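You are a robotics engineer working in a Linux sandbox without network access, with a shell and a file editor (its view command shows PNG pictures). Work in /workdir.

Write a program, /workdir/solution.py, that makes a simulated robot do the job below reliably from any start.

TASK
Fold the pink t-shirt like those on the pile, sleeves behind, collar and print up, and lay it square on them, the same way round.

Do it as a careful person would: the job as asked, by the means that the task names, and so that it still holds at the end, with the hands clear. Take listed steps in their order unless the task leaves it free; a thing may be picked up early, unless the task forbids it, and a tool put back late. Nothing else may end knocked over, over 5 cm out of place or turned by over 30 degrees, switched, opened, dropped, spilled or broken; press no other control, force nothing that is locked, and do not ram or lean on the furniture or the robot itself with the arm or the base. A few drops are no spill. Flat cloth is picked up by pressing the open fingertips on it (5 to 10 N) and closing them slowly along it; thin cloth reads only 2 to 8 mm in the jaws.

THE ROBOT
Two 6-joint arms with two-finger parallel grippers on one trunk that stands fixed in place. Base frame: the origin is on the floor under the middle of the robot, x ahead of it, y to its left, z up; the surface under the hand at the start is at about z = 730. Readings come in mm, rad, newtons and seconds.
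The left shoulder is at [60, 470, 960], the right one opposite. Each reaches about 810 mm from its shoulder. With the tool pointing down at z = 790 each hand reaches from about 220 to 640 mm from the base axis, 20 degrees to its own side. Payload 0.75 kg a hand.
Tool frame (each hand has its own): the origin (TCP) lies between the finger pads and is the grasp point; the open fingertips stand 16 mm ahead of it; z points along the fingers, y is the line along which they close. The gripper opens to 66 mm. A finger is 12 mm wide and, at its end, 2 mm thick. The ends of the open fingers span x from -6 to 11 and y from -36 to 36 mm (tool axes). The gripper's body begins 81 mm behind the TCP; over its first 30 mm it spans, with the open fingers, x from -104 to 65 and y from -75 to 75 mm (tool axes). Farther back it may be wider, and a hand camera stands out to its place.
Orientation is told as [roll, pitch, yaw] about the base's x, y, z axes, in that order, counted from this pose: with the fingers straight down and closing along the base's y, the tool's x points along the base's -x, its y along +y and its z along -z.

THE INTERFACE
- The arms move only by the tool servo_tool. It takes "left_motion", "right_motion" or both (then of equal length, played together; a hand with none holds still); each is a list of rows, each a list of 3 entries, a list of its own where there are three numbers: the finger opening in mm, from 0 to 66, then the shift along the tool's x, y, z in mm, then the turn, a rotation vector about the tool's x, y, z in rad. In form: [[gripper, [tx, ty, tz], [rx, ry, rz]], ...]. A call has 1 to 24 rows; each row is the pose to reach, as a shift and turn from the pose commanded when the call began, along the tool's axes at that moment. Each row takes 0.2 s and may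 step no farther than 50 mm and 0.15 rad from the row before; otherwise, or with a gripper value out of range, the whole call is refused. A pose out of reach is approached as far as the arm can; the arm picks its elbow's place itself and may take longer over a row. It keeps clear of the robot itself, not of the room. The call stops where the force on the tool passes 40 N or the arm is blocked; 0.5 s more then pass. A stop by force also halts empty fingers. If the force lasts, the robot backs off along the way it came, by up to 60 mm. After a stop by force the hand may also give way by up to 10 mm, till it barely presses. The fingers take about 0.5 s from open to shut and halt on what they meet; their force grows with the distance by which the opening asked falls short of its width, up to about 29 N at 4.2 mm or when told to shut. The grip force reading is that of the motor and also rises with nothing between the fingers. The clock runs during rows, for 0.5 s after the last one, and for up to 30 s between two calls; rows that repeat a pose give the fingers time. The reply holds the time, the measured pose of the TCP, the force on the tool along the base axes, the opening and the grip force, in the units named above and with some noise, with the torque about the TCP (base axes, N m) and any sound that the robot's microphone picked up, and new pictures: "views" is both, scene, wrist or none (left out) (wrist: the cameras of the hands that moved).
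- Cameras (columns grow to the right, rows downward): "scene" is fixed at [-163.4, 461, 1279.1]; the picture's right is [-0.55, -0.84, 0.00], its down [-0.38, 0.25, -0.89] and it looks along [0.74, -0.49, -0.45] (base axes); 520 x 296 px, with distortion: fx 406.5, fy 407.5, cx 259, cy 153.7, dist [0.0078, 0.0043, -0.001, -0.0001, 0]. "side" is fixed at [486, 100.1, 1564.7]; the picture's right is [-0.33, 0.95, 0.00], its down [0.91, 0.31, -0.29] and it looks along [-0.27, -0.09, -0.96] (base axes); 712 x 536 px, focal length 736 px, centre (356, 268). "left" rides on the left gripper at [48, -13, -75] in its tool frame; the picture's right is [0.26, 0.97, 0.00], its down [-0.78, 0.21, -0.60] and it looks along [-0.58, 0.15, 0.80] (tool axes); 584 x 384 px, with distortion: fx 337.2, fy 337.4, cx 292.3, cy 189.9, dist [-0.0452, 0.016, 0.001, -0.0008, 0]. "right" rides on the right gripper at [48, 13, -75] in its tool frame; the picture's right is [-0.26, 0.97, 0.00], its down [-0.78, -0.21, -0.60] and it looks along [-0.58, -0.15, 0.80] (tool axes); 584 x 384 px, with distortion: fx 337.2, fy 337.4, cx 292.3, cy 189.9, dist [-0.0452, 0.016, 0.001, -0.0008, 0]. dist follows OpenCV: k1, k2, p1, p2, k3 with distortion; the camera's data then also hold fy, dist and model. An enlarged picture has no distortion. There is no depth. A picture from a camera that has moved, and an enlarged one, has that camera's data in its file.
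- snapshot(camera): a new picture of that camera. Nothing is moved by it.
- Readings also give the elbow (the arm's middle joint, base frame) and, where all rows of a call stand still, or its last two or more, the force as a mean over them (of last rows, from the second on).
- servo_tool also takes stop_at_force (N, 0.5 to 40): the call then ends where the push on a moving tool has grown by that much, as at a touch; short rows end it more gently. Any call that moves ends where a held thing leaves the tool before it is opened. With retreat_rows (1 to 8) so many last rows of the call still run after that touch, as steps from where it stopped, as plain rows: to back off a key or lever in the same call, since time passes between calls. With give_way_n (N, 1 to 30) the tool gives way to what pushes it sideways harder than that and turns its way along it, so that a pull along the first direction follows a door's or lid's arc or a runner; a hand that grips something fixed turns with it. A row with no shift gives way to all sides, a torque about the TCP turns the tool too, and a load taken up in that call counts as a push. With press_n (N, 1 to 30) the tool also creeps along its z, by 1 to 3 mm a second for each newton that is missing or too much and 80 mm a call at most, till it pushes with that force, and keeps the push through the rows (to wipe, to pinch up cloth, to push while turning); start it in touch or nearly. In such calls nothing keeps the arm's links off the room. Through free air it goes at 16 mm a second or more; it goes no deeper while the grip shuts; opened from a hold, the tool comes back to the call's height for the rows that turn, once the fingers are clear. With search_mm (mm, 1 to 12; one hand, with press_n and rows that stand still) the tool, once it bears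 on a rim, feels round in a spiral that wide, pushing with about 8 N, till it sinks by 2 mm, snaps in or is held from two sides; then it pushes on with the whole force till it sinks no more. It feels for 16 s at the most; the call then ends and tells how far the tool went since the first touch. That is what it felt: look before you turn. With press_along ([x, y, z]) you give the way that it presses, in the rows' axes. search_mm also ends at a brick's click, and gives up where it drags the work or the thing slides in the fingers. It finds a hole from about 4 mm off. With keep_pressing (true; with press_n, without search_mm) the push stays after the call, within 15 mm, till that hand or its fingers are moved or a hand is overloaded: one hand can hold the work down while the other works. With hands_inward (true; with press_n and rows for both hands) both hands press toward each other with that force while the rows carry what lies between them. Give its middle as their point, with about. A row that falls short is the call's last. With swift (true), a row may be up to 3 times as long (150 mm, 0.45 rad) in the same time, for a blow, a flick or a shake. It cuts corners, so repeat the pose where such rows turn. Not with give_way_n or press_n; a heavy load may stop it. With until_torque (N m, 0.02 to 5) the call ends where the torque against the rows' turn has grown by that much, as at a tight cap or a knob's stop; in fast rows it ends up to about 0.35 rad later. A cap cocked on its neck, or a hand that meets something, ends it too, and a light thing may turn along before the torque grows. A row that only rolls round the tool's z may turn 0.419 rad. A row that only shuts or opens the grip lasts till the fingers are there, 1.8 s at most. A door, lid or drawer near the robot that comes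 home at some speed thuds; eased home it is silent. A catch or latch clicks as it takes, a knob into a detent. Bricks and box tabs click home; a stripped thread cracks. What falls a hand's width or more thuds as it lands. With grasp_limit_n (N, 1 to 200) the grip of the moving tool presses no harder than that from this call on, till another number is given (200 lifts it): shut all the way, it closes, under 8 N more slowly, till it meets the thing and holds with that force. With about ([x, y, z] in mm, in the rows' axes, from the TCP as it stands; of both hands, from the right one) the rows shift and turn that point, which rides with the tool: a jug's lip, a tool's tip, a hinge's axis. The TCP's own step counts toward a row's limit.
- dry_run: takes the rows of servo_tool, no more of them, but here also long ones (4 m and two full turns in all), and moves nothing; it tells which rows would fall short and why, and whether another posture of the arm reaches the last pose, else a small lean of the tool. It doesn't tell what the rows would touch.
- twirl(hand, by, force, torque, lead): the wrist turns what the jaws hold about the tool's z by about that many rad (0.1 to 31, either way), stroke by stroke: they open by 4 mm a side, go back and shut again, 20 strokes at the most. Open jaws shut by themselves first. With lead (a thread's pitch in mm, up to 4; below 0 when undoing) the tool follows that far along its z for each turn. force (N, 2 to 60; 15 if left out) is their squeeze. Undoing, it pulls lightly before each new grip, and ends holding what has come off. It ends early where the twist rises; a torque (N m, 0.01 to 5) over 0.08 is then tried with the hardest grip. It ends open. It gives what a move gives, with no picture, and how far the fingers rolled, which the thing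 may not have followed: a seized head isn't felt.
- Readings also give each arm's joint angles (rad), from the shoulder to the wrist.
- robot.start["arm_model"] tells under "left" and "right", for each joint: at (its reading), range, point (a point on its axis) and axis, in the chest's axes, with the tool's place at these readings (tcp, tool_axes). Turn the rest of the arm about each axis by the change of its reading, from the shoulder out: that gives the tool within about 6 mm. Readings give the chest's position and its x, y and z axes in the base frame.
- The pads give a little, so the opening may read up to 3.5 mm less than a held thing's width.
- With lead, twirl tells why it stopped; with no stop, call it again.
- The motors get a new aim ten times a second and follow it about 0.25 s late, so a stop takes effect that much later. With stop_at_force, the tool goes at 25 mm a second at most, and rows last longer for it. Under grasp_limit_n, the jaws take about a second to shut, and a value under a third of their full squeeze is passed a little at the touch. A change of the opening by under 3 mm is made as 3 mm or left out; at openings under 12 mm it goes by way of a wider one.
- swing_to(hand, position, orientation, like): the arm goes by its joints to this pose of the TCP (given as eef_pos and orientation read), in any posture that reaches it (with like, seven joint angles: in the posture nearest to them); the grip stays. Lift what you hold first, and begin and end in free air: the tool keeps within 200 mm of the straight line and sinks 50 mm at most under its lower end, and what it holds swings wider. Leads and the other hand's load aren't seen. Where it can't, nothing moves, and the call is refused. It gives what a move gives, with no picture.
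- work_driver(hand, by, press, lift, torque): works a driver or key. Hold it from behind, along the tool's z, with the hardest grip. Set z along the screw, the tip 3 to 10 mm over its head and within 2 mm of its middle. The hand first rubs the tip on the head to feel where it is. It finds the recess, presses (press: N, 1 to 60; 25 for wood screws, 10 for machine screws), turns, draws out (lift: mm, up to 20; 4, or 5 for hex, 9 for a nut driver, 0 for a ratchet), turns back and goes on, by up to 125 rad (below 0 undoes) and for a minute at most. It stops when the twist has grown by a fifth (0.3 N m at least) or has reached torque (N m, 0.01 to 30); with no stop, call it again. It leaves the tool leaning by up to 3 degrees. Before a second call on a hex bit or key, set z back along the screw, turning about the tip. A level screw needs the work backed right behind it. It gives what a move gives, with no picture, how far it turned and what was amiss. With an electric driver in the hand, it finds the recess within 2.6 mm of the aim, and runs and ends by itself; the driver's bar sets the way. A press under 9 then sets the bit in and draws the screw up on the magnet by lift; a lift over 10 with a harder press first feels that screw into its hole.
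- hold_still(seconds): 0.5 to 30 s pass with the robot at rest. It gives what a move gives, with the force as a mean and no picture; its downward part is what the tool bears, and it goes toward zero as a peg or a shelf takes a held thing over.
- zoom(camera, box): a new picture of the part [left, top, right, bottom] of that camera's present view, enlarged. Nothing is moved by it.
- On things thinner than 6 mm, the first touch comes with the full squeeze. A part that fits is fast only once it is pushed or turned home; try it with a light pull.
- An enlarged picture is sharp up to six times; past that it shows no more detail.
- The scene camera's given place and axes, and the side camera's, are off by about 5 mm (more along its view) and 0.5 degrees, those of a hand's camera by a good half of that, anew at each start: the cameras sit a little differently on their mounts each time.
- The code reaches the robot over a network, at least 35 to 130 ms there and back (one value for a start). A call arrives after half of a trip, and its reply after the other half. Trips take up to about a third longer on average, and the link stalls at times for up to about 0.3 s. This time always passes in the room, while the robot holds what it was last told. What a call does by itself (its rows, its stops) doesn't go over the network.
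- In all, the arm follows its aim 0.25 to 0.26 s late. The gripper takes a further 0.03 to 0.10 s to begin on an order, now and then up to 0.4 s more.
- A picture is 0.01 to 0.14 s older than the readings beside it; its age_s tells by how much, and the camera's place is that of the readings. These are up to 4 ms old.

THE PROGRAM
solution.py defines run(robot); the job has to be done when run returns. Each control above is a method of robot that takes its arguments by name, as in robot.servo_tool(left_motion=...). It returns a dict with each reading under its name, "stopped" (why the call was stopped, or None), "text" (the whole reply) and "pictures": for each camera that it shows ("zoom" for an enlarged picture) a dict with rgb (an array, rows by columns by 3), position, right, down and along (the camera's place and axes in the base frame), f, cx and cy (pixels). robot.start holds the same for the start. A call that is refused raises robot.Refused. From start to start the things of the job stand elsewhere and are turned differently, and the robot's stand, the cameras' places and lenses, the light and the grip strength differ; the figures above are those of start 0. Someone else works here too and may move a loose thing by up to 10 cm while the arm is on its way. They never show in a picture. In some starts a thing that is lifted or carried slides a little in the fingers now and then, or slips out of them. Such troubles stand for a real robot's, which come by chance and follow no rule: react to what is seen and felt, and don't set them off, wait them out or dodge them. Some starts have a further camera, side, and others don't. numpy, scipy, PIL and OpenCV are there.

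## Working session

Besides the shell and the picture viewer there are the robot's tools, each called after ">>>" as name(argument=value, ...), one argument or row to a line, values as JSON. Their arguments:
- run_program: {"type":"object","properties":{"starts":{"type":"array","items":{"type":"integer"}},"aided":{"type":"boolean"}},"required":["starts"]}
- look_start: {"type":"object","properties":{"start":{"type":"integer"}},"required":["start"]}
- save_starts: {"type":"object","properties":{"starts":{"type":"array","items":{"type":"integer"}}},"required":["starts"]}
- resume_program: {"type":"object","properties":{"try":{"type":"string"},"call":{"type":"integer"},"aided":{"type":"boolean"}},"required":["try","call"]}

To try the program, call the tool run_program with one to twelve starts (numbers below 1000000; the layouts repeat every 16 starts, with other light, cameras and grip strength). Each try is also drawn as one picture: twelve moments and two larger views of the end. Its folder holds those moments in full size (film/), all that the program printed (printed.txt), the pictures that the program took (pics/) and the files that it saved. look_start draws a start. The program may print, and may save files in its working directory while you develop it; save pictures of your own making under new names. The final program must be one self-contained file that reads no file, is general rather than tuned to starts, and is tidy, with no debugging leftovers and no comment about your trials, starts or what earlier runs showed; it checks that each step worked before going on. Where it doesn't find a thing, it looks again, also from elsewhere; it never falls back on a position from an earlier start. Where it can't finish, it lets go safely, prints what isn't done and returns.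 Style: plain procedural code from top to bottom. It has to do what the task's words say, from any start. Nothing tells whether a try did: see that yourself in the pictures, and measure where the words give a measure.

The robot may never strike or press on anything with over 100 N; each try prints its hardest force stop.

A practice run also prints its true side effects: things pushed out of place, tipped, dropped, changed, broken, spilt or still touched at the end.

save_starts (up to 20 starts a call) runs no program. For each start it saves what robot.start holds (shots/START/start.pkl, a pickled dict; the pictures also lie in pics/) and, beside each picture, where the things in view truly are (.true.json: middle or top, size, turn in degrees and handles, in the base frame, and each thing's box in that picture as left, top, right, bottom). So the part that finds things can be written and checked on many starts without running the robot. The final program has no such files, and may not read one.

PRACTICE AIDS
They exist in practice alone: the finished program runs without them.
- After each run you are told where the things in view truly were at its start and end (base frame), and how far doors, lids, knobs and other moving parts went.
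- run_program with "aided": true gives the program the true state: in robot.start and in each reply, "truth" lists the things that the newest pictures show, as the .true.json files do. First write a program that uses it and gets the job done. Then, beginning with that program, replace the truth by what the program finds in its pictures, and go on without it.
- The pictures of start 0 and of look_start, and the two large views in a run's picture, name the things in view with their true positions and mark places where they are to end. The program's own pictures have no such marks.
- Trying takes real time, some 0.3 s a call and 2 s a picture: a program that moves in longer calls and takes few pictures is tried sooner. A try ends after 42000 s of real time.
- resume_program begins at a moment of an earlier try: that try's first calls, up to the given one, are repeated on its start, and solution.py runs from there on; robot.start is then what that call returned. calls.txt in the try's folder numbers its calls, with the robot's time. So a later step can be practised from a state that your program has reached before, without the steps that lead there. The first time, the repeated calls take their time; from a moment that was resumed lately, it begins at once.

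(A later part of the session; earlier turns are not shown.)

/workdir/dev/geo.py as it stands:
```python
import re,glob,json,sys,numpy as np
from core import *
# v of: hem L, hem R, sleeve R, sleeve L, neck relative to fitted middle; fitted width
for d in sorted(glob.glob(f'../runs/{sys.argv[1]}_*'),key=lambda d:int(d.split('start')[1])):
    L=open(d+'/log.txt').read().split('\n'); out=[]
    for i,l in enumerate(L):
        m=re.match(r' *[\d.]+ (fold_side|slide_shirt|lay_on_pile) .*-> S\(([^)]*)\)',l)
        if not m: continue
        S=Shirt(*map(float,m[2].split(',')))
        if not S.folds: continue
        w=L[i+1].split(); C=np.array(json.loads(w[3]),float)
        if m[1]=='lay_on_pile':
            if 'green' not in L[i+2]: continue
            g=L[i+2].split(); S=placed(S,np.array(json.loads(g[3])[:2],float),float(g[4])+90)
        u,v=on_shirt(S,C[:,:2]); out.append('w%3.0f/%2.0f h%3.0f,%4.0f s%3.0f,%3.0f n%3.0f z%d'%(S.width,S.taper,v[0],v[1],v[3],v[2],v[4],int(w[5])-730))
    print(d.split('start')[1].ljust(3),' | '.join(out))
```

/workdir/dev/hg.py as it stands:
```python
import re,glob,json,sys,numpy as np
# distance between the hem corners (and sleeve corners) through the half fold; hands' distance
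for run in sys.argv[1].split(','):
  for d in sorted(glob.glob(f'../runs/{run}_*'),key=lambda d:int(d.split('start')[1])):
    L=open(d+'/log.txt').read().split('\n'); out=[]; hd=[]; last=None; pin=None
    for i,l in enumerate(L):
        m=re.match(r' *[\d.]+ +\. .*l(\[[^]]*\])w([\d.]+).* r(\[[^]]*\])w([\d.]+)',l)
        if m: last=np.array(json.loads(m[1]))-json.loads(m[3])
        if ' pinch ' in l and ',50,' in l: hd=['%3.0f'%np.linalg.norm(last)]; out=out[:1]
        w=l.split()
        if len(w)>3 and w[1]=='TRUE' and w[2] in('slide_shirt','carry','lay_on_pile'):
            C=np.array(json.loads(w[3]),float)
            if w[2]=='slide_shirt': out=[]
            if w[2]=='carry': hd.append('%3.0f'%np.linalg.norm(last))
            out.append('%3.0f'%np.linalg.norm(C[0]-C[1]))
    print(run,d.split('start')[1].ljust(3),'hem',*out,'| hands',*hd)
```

```bash
cd /workdir/dev; cp core.py core_029.py; python geo.py 029 | cut -c1-112; python hg.py 029; rm -f a.png; python me.py 029
```

```text
32  w 88/-0 h 61,-169 s-35,-257 n -4 z25 | w 86/-4 h 68, -28 s-49, 46 n  0 z32 | w 87/-2 h 51, -25 s-51, 39 n -9
33  w 91/-7 h 60,-175 s-35,-254 n -6 z21 | w 88/-7 h 57, -56 s-49, 42 n -5 z30 | w 88/-4 h 44, -50 s-52, 36 n-12
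34  w 85/-5 h 45,-172 s-53,-257 n -7 z20 | w 91/-7 h 49, -38 s-57, 38 n  4 z31 | w 93/-6 h 53, -35 s-51, 42 n -2
36  w 84/ 6 h 30,-175 s-42,-256 n -7 z22 | w 91/-2 h 40, -45 s-50, 50 n -6 z25 | w 92/-2 h 40, -40 s-49, 51 n -6
37  w 79/-3 h 26,-175 s -6,-257 n-13 z22 | w 75/-17 h 28, -38 s-25, 23 n 26 z41 | w 77/-17 h 25, -36 s-30, 17 n 
39  w 85/ 3 h 41,-169 s-39,-262 n-13 z23 | w 89/-6 h 41, -50 s-52, 29 n -3 z29 | w 90/-10 h 52, -45 s-44, 36 n -
40  w 81/-6 h 54,-174 s-26,-259 n -9 z27 | w 87/-4 h 58, -38 s-26, 35 n -2 z32 | w 90/-7 h 53, -38 s-24, 37 n -3
42  w 81/ 1 h 39,-169 s-15,-255 n-11 z23 | w 90/-5 h 49, -41 s-14, 55 n -6 z24 | w 89/-3 h 37, -40 s-18, 49 n-12
43  w 83/-3 h 41,-172 s-37,-264 n-16 z21 | w 87/-5 h 43, -36 s-46, 31 n-10 z29 | w 88/-8 h 47, -34 s-43, 32 n-18
44  w 83/-1 h 46,-167 s-54,-256 n -7 z23 | w 91/-4 h 49, -54 s-55, 49 n -3 z26 | w 92/-6 h 45, -56 s-59, 44 n -8
45  w 78/-0 h 19,-175 s-59,-265 n-16 z21 | w 84/-4 h 31, -34 s-71, 26 n  3 z28 | w 85/-2 h 27, -24 s-68, 29 n -5
47  w 88/-4 h 60,-174 s 32,-263 n-12 z22 | w 90/-1 h 67, -39 s 33, 34 n -7 z30 | w 94/-6 h 52, -37 s 35, 37 n -7
029 32  hem  76  84  74  75  78  76  75 | hands  88  92  95  91  89  92
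029 33  hem  94  98  64  56  65  62  61 | hands  97 101 102  98 101  99
029 34  hem  89  84  58  64  71  74  76 | hands 102 105 108 103 106 105
029 36  hem  81  89  80  80  81  86  86 | hands  97 102 104  98 101  98
029 37  hem  61  57  62  59  57  66  66 | hands  85  90  95  87  90  88
029 39  hem  98 101  89 101 114 122 117 | hands  94  97 102  96  96  98
029 40  hem  91  96  67  68  78  80  80 | hands  98  99 106 100  97 101
029 42  hem  78  84  89  97  94  96  96 | hands  93  98 100  96  96  95
029 43  hem  81  77  46  50  51  51  50 | hands  97  96 103  98  98 100
029 44  hem 101  98 103 113 124 124 123 | hands 100 103 109 102 101 102
029 45  hem  51  53  79  85  82  80  83 | hands  86  85  95  89  87  87
029 47  hem  90  83  79  83  81  83  82 | hands 102 106 109 103 106 105
029_32  size 203x234 w 176/183/191 edges L +8 R +6 N +8 F -4 out 14, 7 fill 0.82 neck  76,  1 h43 CUT 
029_33  size 197x183 w 197/195/197 edges L +4 R +4 N-42 F -4 out  1, 2 fill 0.58 neck  97,-23 h44 CUT 
029_34  size 201x232 w 190/193/201 edges L+10 R +2 N -2 F +6 out  6, 2 fill 0.90 neck  98,  1 h38 
029_36  size 234x240 w 209/208/220 edges L+24 R+22 N +6 F +4 out 21,11 fill 0.83 neck 103,-10 h40 
029_37  size 176x239 w 159/167/176 edges L +0 R-14 N+12 F -2 out  4, 5 fill 0.88 neck  89, -2 h48 
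029_39  size 210x229 w 192/198/210 edges L+10 R+12 N +6 F -6 out  8, 4 fill 0.88 neck  82,-12 h40 
029_40  size 192x232 w 183/185/190 edges L +0 R +2 N+10 F -6 out  3, 4 fill 0.90 neck  92,-10 h42 
029_42  size 204x230 w 188/196/202 edges L +8 R +8 N +2 F -0 out  4, 5 fill 0.89 neck  96,-18 h40 
029_43  size 204x229 w 181/186/197 edges L+12 R +4 N +0 F -0 out 13, 6 fill 0.84 neck  95,-10 h39 
029_44  size 208x232 w 189/198/208 edges L+16 R +4 N +4 F -0 out  5, 5 fill 0.87 neck  98,-25 h39 
029_45  size 200x223 w 165/189/199 edges L +0 R+10 N +4 F-10 out  5, 6 fill 0.86 neck  94,-12 h50 
029_47  size 200x231 w 195/192/195 edges L +6 R +4 N +2 F +0 out  5, 3 fill 0.88 neck  90,-14 h37 
```

View /workdir/dev/a.png

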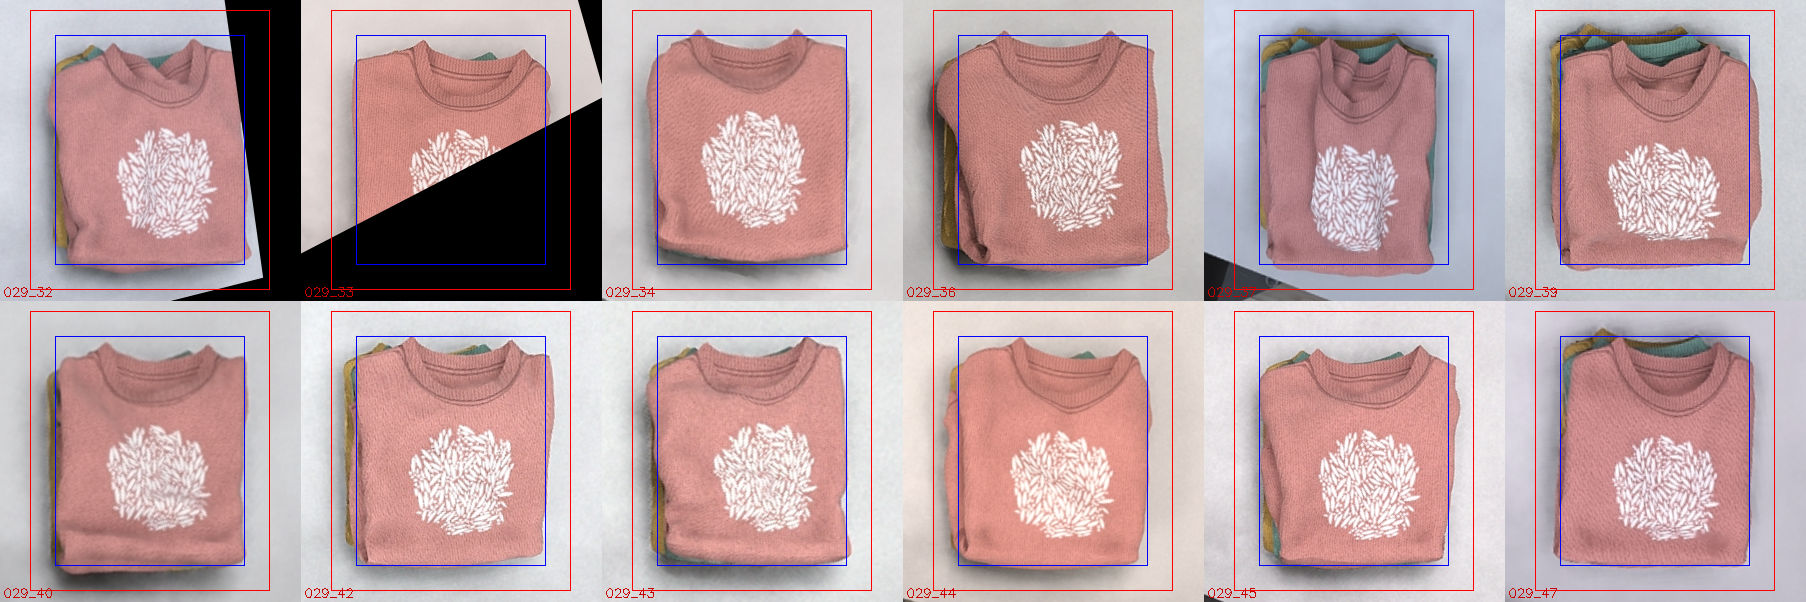

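```bash
cd /workdir; ls; wc -l dev/core.py; cat dev/core.py | sed -n 1,420p
```

```text
dev
pics
runs
shots
solution.py
start0
884 dev/core.py
"""Fold the pink t-shirt like those on the pile and lay it square on them.

The shirt is turned across the table, both sides are folded under, and the
strip is lifted by its middle and laid on the pile, the hem half underneath.
That takes both hands, so the pile is drawn within their reach and then put back.

Lengths are in mm and headings in degrees. A place on a shirt is (u, v): u runs
from the hem to the collar and v to the left of the middle line.
"""
from collections import namedtuple
from types import SimpleNamespace

import cv2
import numpy as np
from scipy import ndimage, optimize
from scipy.spatial.transform import Rotation

HANDS = {"left": 1, "right": -1}
UP = np.array([0.0, 0.0, 1.0])
DOWNWARD = np.diag([-1.0, 1.0, -1.0])
TABLE = 730.0
PILE_HEIGHT = 42.0
OPEN = 66.0

# Corners of the gripper, from the fingertips in tool axes.
GRIPPER = np.array([(x, y, z) for x in (-28, 28) for y in (-75, 75) for z in (-97, -130)]
                   + [(x, y, z) for x, z in ((66, -92), (-104, -97), (-104, -135)) for y in (-22, 22)]
                   + [(x, y, -55) for x in (-18, 22) for y in (-35, 35)], float)
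LEANS = np.radians([(x, y, 0) for x in range(-70, 71, 5) for y in range(-70, 71, 5)])

# Likely errors of a camera (place, turn) and of its arm (place, joint angles).
CAMERA_ERRORS = np.r_[[3.0] * 3, [0.006] * 3]
ARM_ERRORS = np.r_[[5.0] * 3, np.radians([1, 1, 1, 3, 2.5, 3])]

# The shirt's outline, running on past the hem, and the middle and radius of its print.
LEFT_HALF = np.array([(-50, 166.5), (262, 167), (249, 204), (340, 258), (347, 252), (380, 200),
                      (409, 141), (438, 68), (449, 55), (437, 28), (434, 1)])
OUTLINE = np.vstack([LEFT_HALF, LEFT_HALF[::-1] * [1, -1]]).astype(np.float32)
OUTLINE_DISTANCE = np.array([[-cv2.pointPolygonTest(OUTLINE, (u, v), True) for v in range(0, 400, 2)] for u in range(-150, 600, 2)])
PRINT_U, PRINT_RADIUS = 290, 54
MIDDLE = 225
PACKET_MIDDLE = 337

CELL = 5
GRID = np.stack(np.meshgrid(np.arange(0, 850, CELL), np.arange(-850, 650, CELL), indexing="ij"), -1)

# For each side fold: the line's v at the hem and at the shoulder, how far the hands go
# inward and upward from it, and how far past it they come back.
SIDE_FOLDS = ((76, 72, 148, 163, 16), (79, 74, 145, 158, 8))

# The strip folds in half at this u. Tilting the hands after the pinch keeps its hanging sides folded.
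HALF_FOLD = 209
PINCH_TILT, HANG_TILT = 36, 49

# Where the strip and the pile lie for that step.
STRIP_PLACE, STRIP_HEADING = np.array([420.0, 118.0]), 5
PILE_PLACE, PILE_HEADING = np.array([390.0, -145.0]), 19

# A shirt lies with (MIDDLE, 0) at (x, y) and shows from u = start on. Of its sides, none, the left
# or both are folded, at v = width there and at v = width + taper at the collar.
Shirt = namedtuple("Shirt", "x y heading folds width taper start height")
FLAT = Shirt(450, 0, 0, 0, 89, 0, 0, 2)
FOLDED = Shirt(330, -400, 0, 2, 89, 0, MIDDLE, PILE_HEIGHT - 8)

state = SimpleNamespace()


class Trouble(Exception):
    """A step didn't work."""


# ---------------------------------------------------------------- geometry

def direction(heading):
    angle = np.radians(heading)
    return np.stack([np.cos(angle), np.sin(angle)], -1)


def heading_of(vector):
    return np.degrees(np.arctan2(vector[1], vector[0]))


def wrapped(degrees):
    return (degrees + 180) % 360 - 180


def above(xy, height):
    xy = np.asarray(xy, float)
    return np.concatenate([xy, np.full(xy.shape[:-1] + (1,), TABLE + height)], -1)


def turned(vector):
    return Rotation.from_rotvec(vector).as_matrix()


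def turn_between(a, b):
    return Rotation.from_matrix(a.T @ b).as_rotvec()


def tool_axes(yaw, tilt=0):
    """Fingers closing across yaw, their tips level and tilted toward it."""
    angles = np.stack(np.broadcast_arrays(yaw, -np.asarray(tilt)), -1)
    return Rotation.from_euler("ZY", angles, degrees=True).as_matrix() @ DOWNWARD


def lean_and_yaw(hand, tool):
    """A tool's lean from upright, and its yaw counted from the middle of the wrist's range."""
    axis = np.cross(-UP, tool[:, 2])
    lean = axis * np.arccos(np.clip(-tool[2, 2], -1, 1)) / (np.linalg.norm(axis) + 1e-9)
    middle = -30 * HANDS[hand]
    return np.r_[lean, np.radians(middle + wrapped(heading_of(-turned(-lean) @ tool[:, 0]) - middle))]


def leaned(tool, heading, degrees):
    return turned(np.r_[direction(heading - 90), 0] * np.radians(degrees)) @ tool


def spot(shirt, u, v=0):
    u, v = np.asarray(u, float)[..., None], np.asarray(v, float)[..., None]
    return (shirt.x, shirt.y) + (u - MIDDLE) * direction(shirt.heading) + v * direction(shirt.heading + 90)


def on_shirt(shirt, points):
    offset = points - np.array([shirt.x, shirt.y])
    return offset @ direction(shirt.heading) + MIDDLE, offset @ direction(shirt.heading + 90)


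def is_packet(shirt):
    return shirt.start > MIDDLE / 2


def middle_of(shirt):
    return spot(shirt, PACKET_MIDDLE if is_packet(shirt) else MIDDLE)


def placed(shirt, place, heading):
    """The same shirt with its middle at this place."""
    x, y = place - middle_of(shirt._replace(x=0, y=0, heading=heading))
    return shirt._replace(x=x, y=y, heading=heading)


def lies_at(shirt, place, heading, distance, turn):
    return np.linalg.norm(place - middle_of(shirt)) < distance and abs(wrapped(heading - shirt.heading)) < turn


def half_width(shirt, u):
    return shirt.width + shirt.taper * (u / MIDDLE - 1)


def outside(shirt, points):
    """How far the points lie outside the shirt's outline; negative within it."""
    u, v = on_shirt(shirt, points)
    whole = ndimage.map_coordinates(OUTLINE_DISTANCE, [(u + 150) / 2, abs(v) / 2], order=1, mode="nearest")
    edge = half_width(shirt, u)
    return np.max([whole, shirt.start - u, v - edge, -v - edge][:2 + shirt.folds], 0)


def curve(corners, step):
    """Evenly spaced points along a line with rounded corners, eased at its ends."""
    points = np.array(corners, float)
    for _ in range(2):
        cuts = np.stack([0.75 * points[:-1] + 0.25 * points[1:], 0.25 * points[:-1] + 0.75 * points[1:]], 1)
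        points = np.vstack([points[0], *cuts, points[-1]])
    length = np.r_[0, np.cumsum(np.linalg.norm(np.diff(points, axis=0), axis=1))]
    stops = eased(length[-1] / step) * length[-1]
    return np.stack([np.interp(stops, length, column) for column in points.T], 1)


def eased(steps):
    sizes = np.r_[0.5, np.ones(max(int(np.ceil(steps)) - 1, 0)), 0.5]
    return np.cumsum(sizes) / sizes.sum()


# ---------------------------------------------------------------- the arms

def arm(hand, tip, tool):
    """Joint axes, points on them and joint angles for fingertip poses."""
    shoulder = np.array([60, 470 * HANDS[hand], 960.0])
    wrist = tip - 216 * tool[..., 2] - shoulder
    radius, span = np.hypot(wrist[..., 0], wrist[..., 1]), np.linalg.norm(wrist, axis=-1)
    bent = np.minimum(span, 604)
    slope = np.arctan2(radius, wrist[..., 2])
    upper = slope - np.arccos(np.clip((306 ** 2 + bent ** 2 - 300 ** 2) / (612 * bent), -1, 1))
    lower = slope + np.arccos(np.clip((300 ** 2 + bent ** 2 - 306 ** 2) / (600 * bent), -1, 1))
    outward = wrist * [1, 1, 0] / radius[..., None]
    elbow = 306 * (outward * np.sin(upper)[..., None] + UP * np.cos(upper)[..., None])
    forearm = outward * np.sin(lower)[..., None] + UP * np.cos(lower)[..., None]
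    across = np.cross(UP, outward)
    hinge = np.cross(forearm, tool[..., 2])
    sine = np.linalg.norm(hinge, axis=-1)
    axes = (UP, across, across, forearm, hinge / (sine[..., None] + 1e-9), tool[..., 2])
    points = (0 * wrist, 0 * wrist, elbow, wrist, wrist, wrist)
    return SimpleNamespace(
        axes=np.stack(np.broadcast_arrays(*axes), -2), points=np.stack(points, -2) + shoulder, span=span, upper=upper,
        twist=np.arctan2((np.cross(across, hinge) * forearm).sum(-1), (across * hinge).sum(-1)),
        bend=np.arctan2(sine, (forearm * tool[..., 2]).sum(-1)),
        roll=np.arctan2((hinge * tool[..., 0]).sum(-1), (hinge * tool[..., 1]).sum(-1)))


def strain(hand, tip, tool):
    """By about how many mm poses pass the arm's limits or near the trunk, wall or table."""
    joints = arm(hand, tip, tool)
    body = np.asarray(tip)[..., None, :] + np.einsum("...ij,kj->...ki", tool, GRIPPER)
    excess = np.broadcast_arrays(
        joints.span - 585, (joints.upper - 1.38) * 400, (0.3 - joints.bend) * 200, (joints.bend - 2.05) * 200,
        (abs(joints.twist) - 1.9) * 100, (abs(joints.roll) - 2.85) * 200,
        np.minimum(195 - body[..., 0], 850 - body[..., 2]).max(-1),
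        body[..., 0].max(-1) - state.wall, TABLE + 15 - body[..., 2].min(-1), 0)
    return np.max(excess, 0)


def reading(hand):
    """The fingertips' place and the tool's axes as the motors tell them."""
    tool = Rotation.from_euler("xyz", state.reply[hand + "_orientation"]).as_matrix() @ DOWNWARD
    return np.array(state.reply[hand + "_eef_pos"]) + 16 * tool[:, 2], tool


def misreading(joints, tip, errors):
    """The shift and turn from a pose as read to the true one."""
    shift = errors[6:9] + errors[9:] @ np.cross(joints.axes, tip - joints.points)
    return shift, turned(errors[9:] @ joints.axes)


def pose(hand):
    tip, tool = reading(hand)
    shift, turn = misreading(arm(hand, tip, tool), tip, state.errors[hand])
    return tip + shift, turn @ tool


def as_read(hand, tip, tool):
    read_tip, read_tool = tip, tool
    for _ in range(2):
        shift, turn = misreading(arm(hand, read_tip, read_tool), read_tip, state.errors[hand])
        read_tip, read_tool = tip - shift, turn.T @ tool
    return read_tip, read_tool


def play(paths, per_call=24, **options):
    """Take the hands along their lists of (fingertip place, tool axes, opening).

    Each call starts from the readings, so short calls keep closer to the path.
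    """
    ahead = [{hand: (*as_read(hand, tip, tool), gap) for hand, (tip, tool, gap) in zip(paths, stop)}
             for stop in zip(*paths.values())]
    hitches = 0
    while ahead:
        begin = last = {hand: reading(hand) for hand in paths}
        rows, passed = [], []
        for index, stop in enumerate(ahead):
            moves = {hand: (stop[hand][0] - last[hand][0], turn_between(last[hand][1], stop[hand][1])) for hand in paths}
            parts = 1 + int(max(max(np.linalg.norm(shift) / 47, np.linalg.norm(turn) / 0.148) for shift, turn in moves.values()))
            for share in np.arange(1, parts + 1) / parts:
                rows.append({hand: (last[hand][0] + shift * share, last[hand][1] @ turned(turn * share), stop[hand][2])
                             for hand, (shift, turn) in moves.items()})
                passed.append(index + (share == 1))
            last = stop
        rows = rows[:int(np.ceil(len(rows) / np.ceil(len(rows) / per_call)))]
        motions = {}
        for hand, (tip0, tool0) in begin.items():
            motions[hand + "_motion"] = [
                [float(gap), (tool0.T @ (tip - tip0 - 16 * (tool - tool0)[:, 2])).tolist(), turn_between(tool0, tool).tolist()]
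                for tip, tool, gap in (row[hand] for row in rows)]
            state.gap[hand] = rows[-1][hand][2]
        state.reply = state.robot.servo_tool(views="none", **motions, **options)
        reached = passed[len(rows) - 1]
        stopped = state.reply["stopped"]
        if stopped or "out of reach" in state.reply["text"]:
            hitches += 1
            if hitches > 4 or (stopped and "left the tool" not in state.reply["text"]):
                raise Trouble("an arm was stopped on its way")
            misses = [sum(np.linalg.norm(row[hand][0] - reading(hand)[0]) + abs(row[hand][2] - state.reply[hand + "_grip_width"])
                          + 100 * np.linalg.norm(turn_between(row[hand][1], reading(hand)[1])) for hand in paths) for row in rows]
            reached = max(passed[int(np.argmin(misses))], 1)
        ahead = ahead[reached:]


def within_reach(hand, tips, tools):
    """The tools along a path, leaned smoothly and no more than reach and room demand."""
    size = (LEANS ** 2).sum(1)
    change = 12 * ((LEANS[:, None] - LEANS) ** 2).sum(-1)
    cost, came_from, leans = np.where(size == 0, 0, 1e9), [], turned(LEANS)
    for tip, tool in zip(tips, tools):
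        total = cost + change
        came_from.append(total.argmin(1))
        cost = total.min(1) + size + strain(hand, tip, leans @ tool) ** 2 / 4
    chosen = [cost.argmin()]
    for earlier in came_from[:0:-1]:
        chosen.append(earlier[chosen[-1]])
    lean = LEANS[chosen[::-1]]
    lean[1:-1] = (lean[:-2] + 2 * lean[1:-1] + lean[2:]) / 4
    return turned(lean) @ np.array(tools)


def follow(tips, tools=None, gap=None, per_call=24):
    """Take the fingertips along these points while the tools turn to the given axes."""
    paths = {}
    for hand, points in tips.items():
        now = pose(hand)[1]
        turns = np.linspace(lean_and_yaw(hand, now), lean_and_yaw(hand, tools[hand] if tools else now), len(points) + 1)[1:]
        wanted = turned(turns[:, :3]) @ tool_axes(np.degrees(turns[:, 3]))
        paths[hand] = [(tip, tool, state.gap[hand] if gap is None else gap)
                       for tip, tool in zip(points, within_reach(hand, points, wanted))]
    play(paths, per_call)


def move(goals, gap=None, step=42):
    """Take each hand straight to its (fingertip place, tool axes)."""
    now = {hand: pose(hand) for hand in goals}
    shares = eased(max(max(np.linalg.norm(tip - now[hand][0]) / step,
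                           np.linalg.norm(lean_and_yaw(hand, tool) - lean_and_yaw(hand, now[hand][1])) / 0.135)
                       for hand, (tip, tool) in goals.items()))
    follow({hand: now[hand][0] + np.outer(shares, tip - now[hand][0]) for hand, (tip, _) in goals.items()},
           {hand: tool for hand, (_, tool) in goals.items()}, gap)


def shift_by(shifts, gap=None, step=25):
    move({hand: (pose(hand)[0] + shift, pose(hand)[1]) for hand, shift in shifts.items()}, gap, step)


def set_fingers(hands, gaps, **options):
    play({hand: [(*pose(hand), gap) for gap in gaps] for hand in hands}, **options)


def level_tool(hand, xy, yaw, tilt=0):
    """Axes near these with which both fingertips can press on the table at xy."""
    turns, tilts = (grid.ravel() for grid in np.meshgrid(np.arange(-30, 31, 3), np.arange(-45, 46, 3)))
    tools = tool_axes(yaw + turns, tilts)
    return tools[np.argmin(strain(hand, above(xy, -15), tools) ** 2 + (turns / 15) ** 2 + ((tilts - tilt) / 30) ** 2)]


def hover(grips, gap, height=0):
    move({hand: (above(xy, height + 70), tool) for hand, (xy, tool) in grips.items()}, gap)


def descend(grips, gap, height):
    for clearance in (16, 0):
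        play({hand: [(above(xy, height + clearance), tool, gap)] * 2 for hand, (xy, tool) in grips.items()})


def let_go(hands, gap=24):
    set_fingers(hands, [gap] * 2)
    shift_by({hand: 30 * UP - 40 * pose(hand)[1][:, 2] for hand in hands})


# ---------------------------------------------------------------- seeing

def describe(camera, picture):
    """Sort a picture's pixels into pink, green and those that the robot hides."""
    lens = np.array([[picture["f"], 0, picture["cx"]], [0, picture.get("fy", picture["f"]), picture["cy"]], [0, 0, 1]])
    rgb = cv2.undistort(np.array(picture["rgb"], np.uint8), lens, np.array(picture.get("dist", [0] * 5), float))
    rgb = cv2.GaussianBlur(rgb.astype(np.float32), (0, 0), 0.8) + 4
    red, yellow, light = np.log(rgb[..., 0] / rgb[..., 1]), np.log(rgb[..., 1] / rgb[..., 2]), rgb.max(2)
    white = np.percentile(light, 90)
    grey = (np.hypot(red, yellow) < 0.16) & (light > 0.7 * white)
    if grey.mean() > 0.02:
        red, yellow = red - np.median(red[grey]), yellow - np.median(yellow[grey])
    hidden = light < 0.42 * white
    colours = {"pink": (red - 1.3 * np.maximum(yellow - 0.04, 0) > 0.13) & (yellow > -0.1) & ~hidden,
               "green": (red < -0.1) & (abs(yellow - 0.04) < 0.12) & ~hidden}
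    view = SimpleNamespace(camera=camera, lens=lens, colours=colours, hidden=hidden, position=np.array(picture["position"], float),
                           axes=np.array([picture["right"], picture["down"], picture["along"]], float).T)
    if camera in HANDS:
        view.tip, view.tool = reading(camera)
        view.joints = arm(camera, view.tip, view.tool)
    return view


def take_views(cameras):
    views = []
    for camera in cameras:
        state.reply = {**state.reply, **state.robot.snapshot(camera=camera)}
        views.append(describe(camera, state.reply["pictures"][camera]))
    return views


def camera_place(view, errors):
    errors = errors[view.camera]
    axes = view.axes @ turned(errors[3:6])
    if view.camera not in HANDS:
        return view.position + errors[:3], axes
    shift, turn = misreading(view.joints, view.tip, errors)
    return view.tip + shift + turn @ (view.position + view.tool @ errors[:3] - view.tip), turn @ axes


def edge_rays(view, colour):
    """Rays, in the camera's axes, through the free edges of the large patches of a colour."""
    mask = cv2.morphologyEx(view.colours[colour].astype(np.uint8), cv2.MORPH_CLOSE, np.ones((3, 3), np.uint8))
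    contours = [c[:, 0] for c in cv2.findContours(mask, cv2.RETR_EXTERNAL, cv2.CHAIN_APPROX_NONE)[0] if cv2.contourArea(c) > 300]
    pixels = np.vstack(contours + [np.zeros((0, 2), int)])
    solid = ndimage.binary_opening(view.hidden, np.ones((7, 7)))
    unsure = ndimage.binary_dilation(solid, np.ones((9, 9)), border_value=1)
    pixels = pixels[~unsure[pixels[:, 1], pixels[:, 0]]][::5]
    return np.c_[pixels, np.ones(len(pixels))] @ np.linalg.inv(view.lens).T


def landing(view, rays, height, errors):
    """Where rays meet the level of the cloth, and how uncertain that is."""
    position, axes = camera_place(view, errors)
    rays = rays @ axes.T
    drop = np.maximum(-rays[:, 2], 0.05)
    depth = (position[2] - TABLE - height) / drop
    slant = np.hypot(rays[:, 0], rays[:, 1]) / drop
    return position[:2] + rays[:, :2] * depth[:, None], 1 + depth / view.lens[0, 0] * (1 + slant) / 2 + min(height, 6) * slant / 2


def evidence(views, colour, height):
    """A map of the table: above 0 where the colour is seen, below 0 where something else is."""
    total = np.zeros(GRID.shape[:2], np.float32)
    for view in views:
        position, axes = camera_place(view, state.errors)
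        offset = above(GRID, height) - position
        pixel = offset @ axes @ view.lens.T
        pixel = np.where(pixel[..., 2:] > 1, pixel[..., :2] / np.maximum(pixel[..., 2:], 1), -9).astype(np.float32)
        votes = np.where(view.hidden, 0, 2.0 * view.colours[colour] - 1).astype(np.float32)
        total += cv2.remap(votes, pixel, None, cv2.INTER_LINEAR) * offset[..., 2] ** 2 / (offset ** 2).sum(-1)
    return total


def zones(shirt, points, margin):
    """Which points lie on the plain cloth, on the print, and in a band round the shirt."""
```

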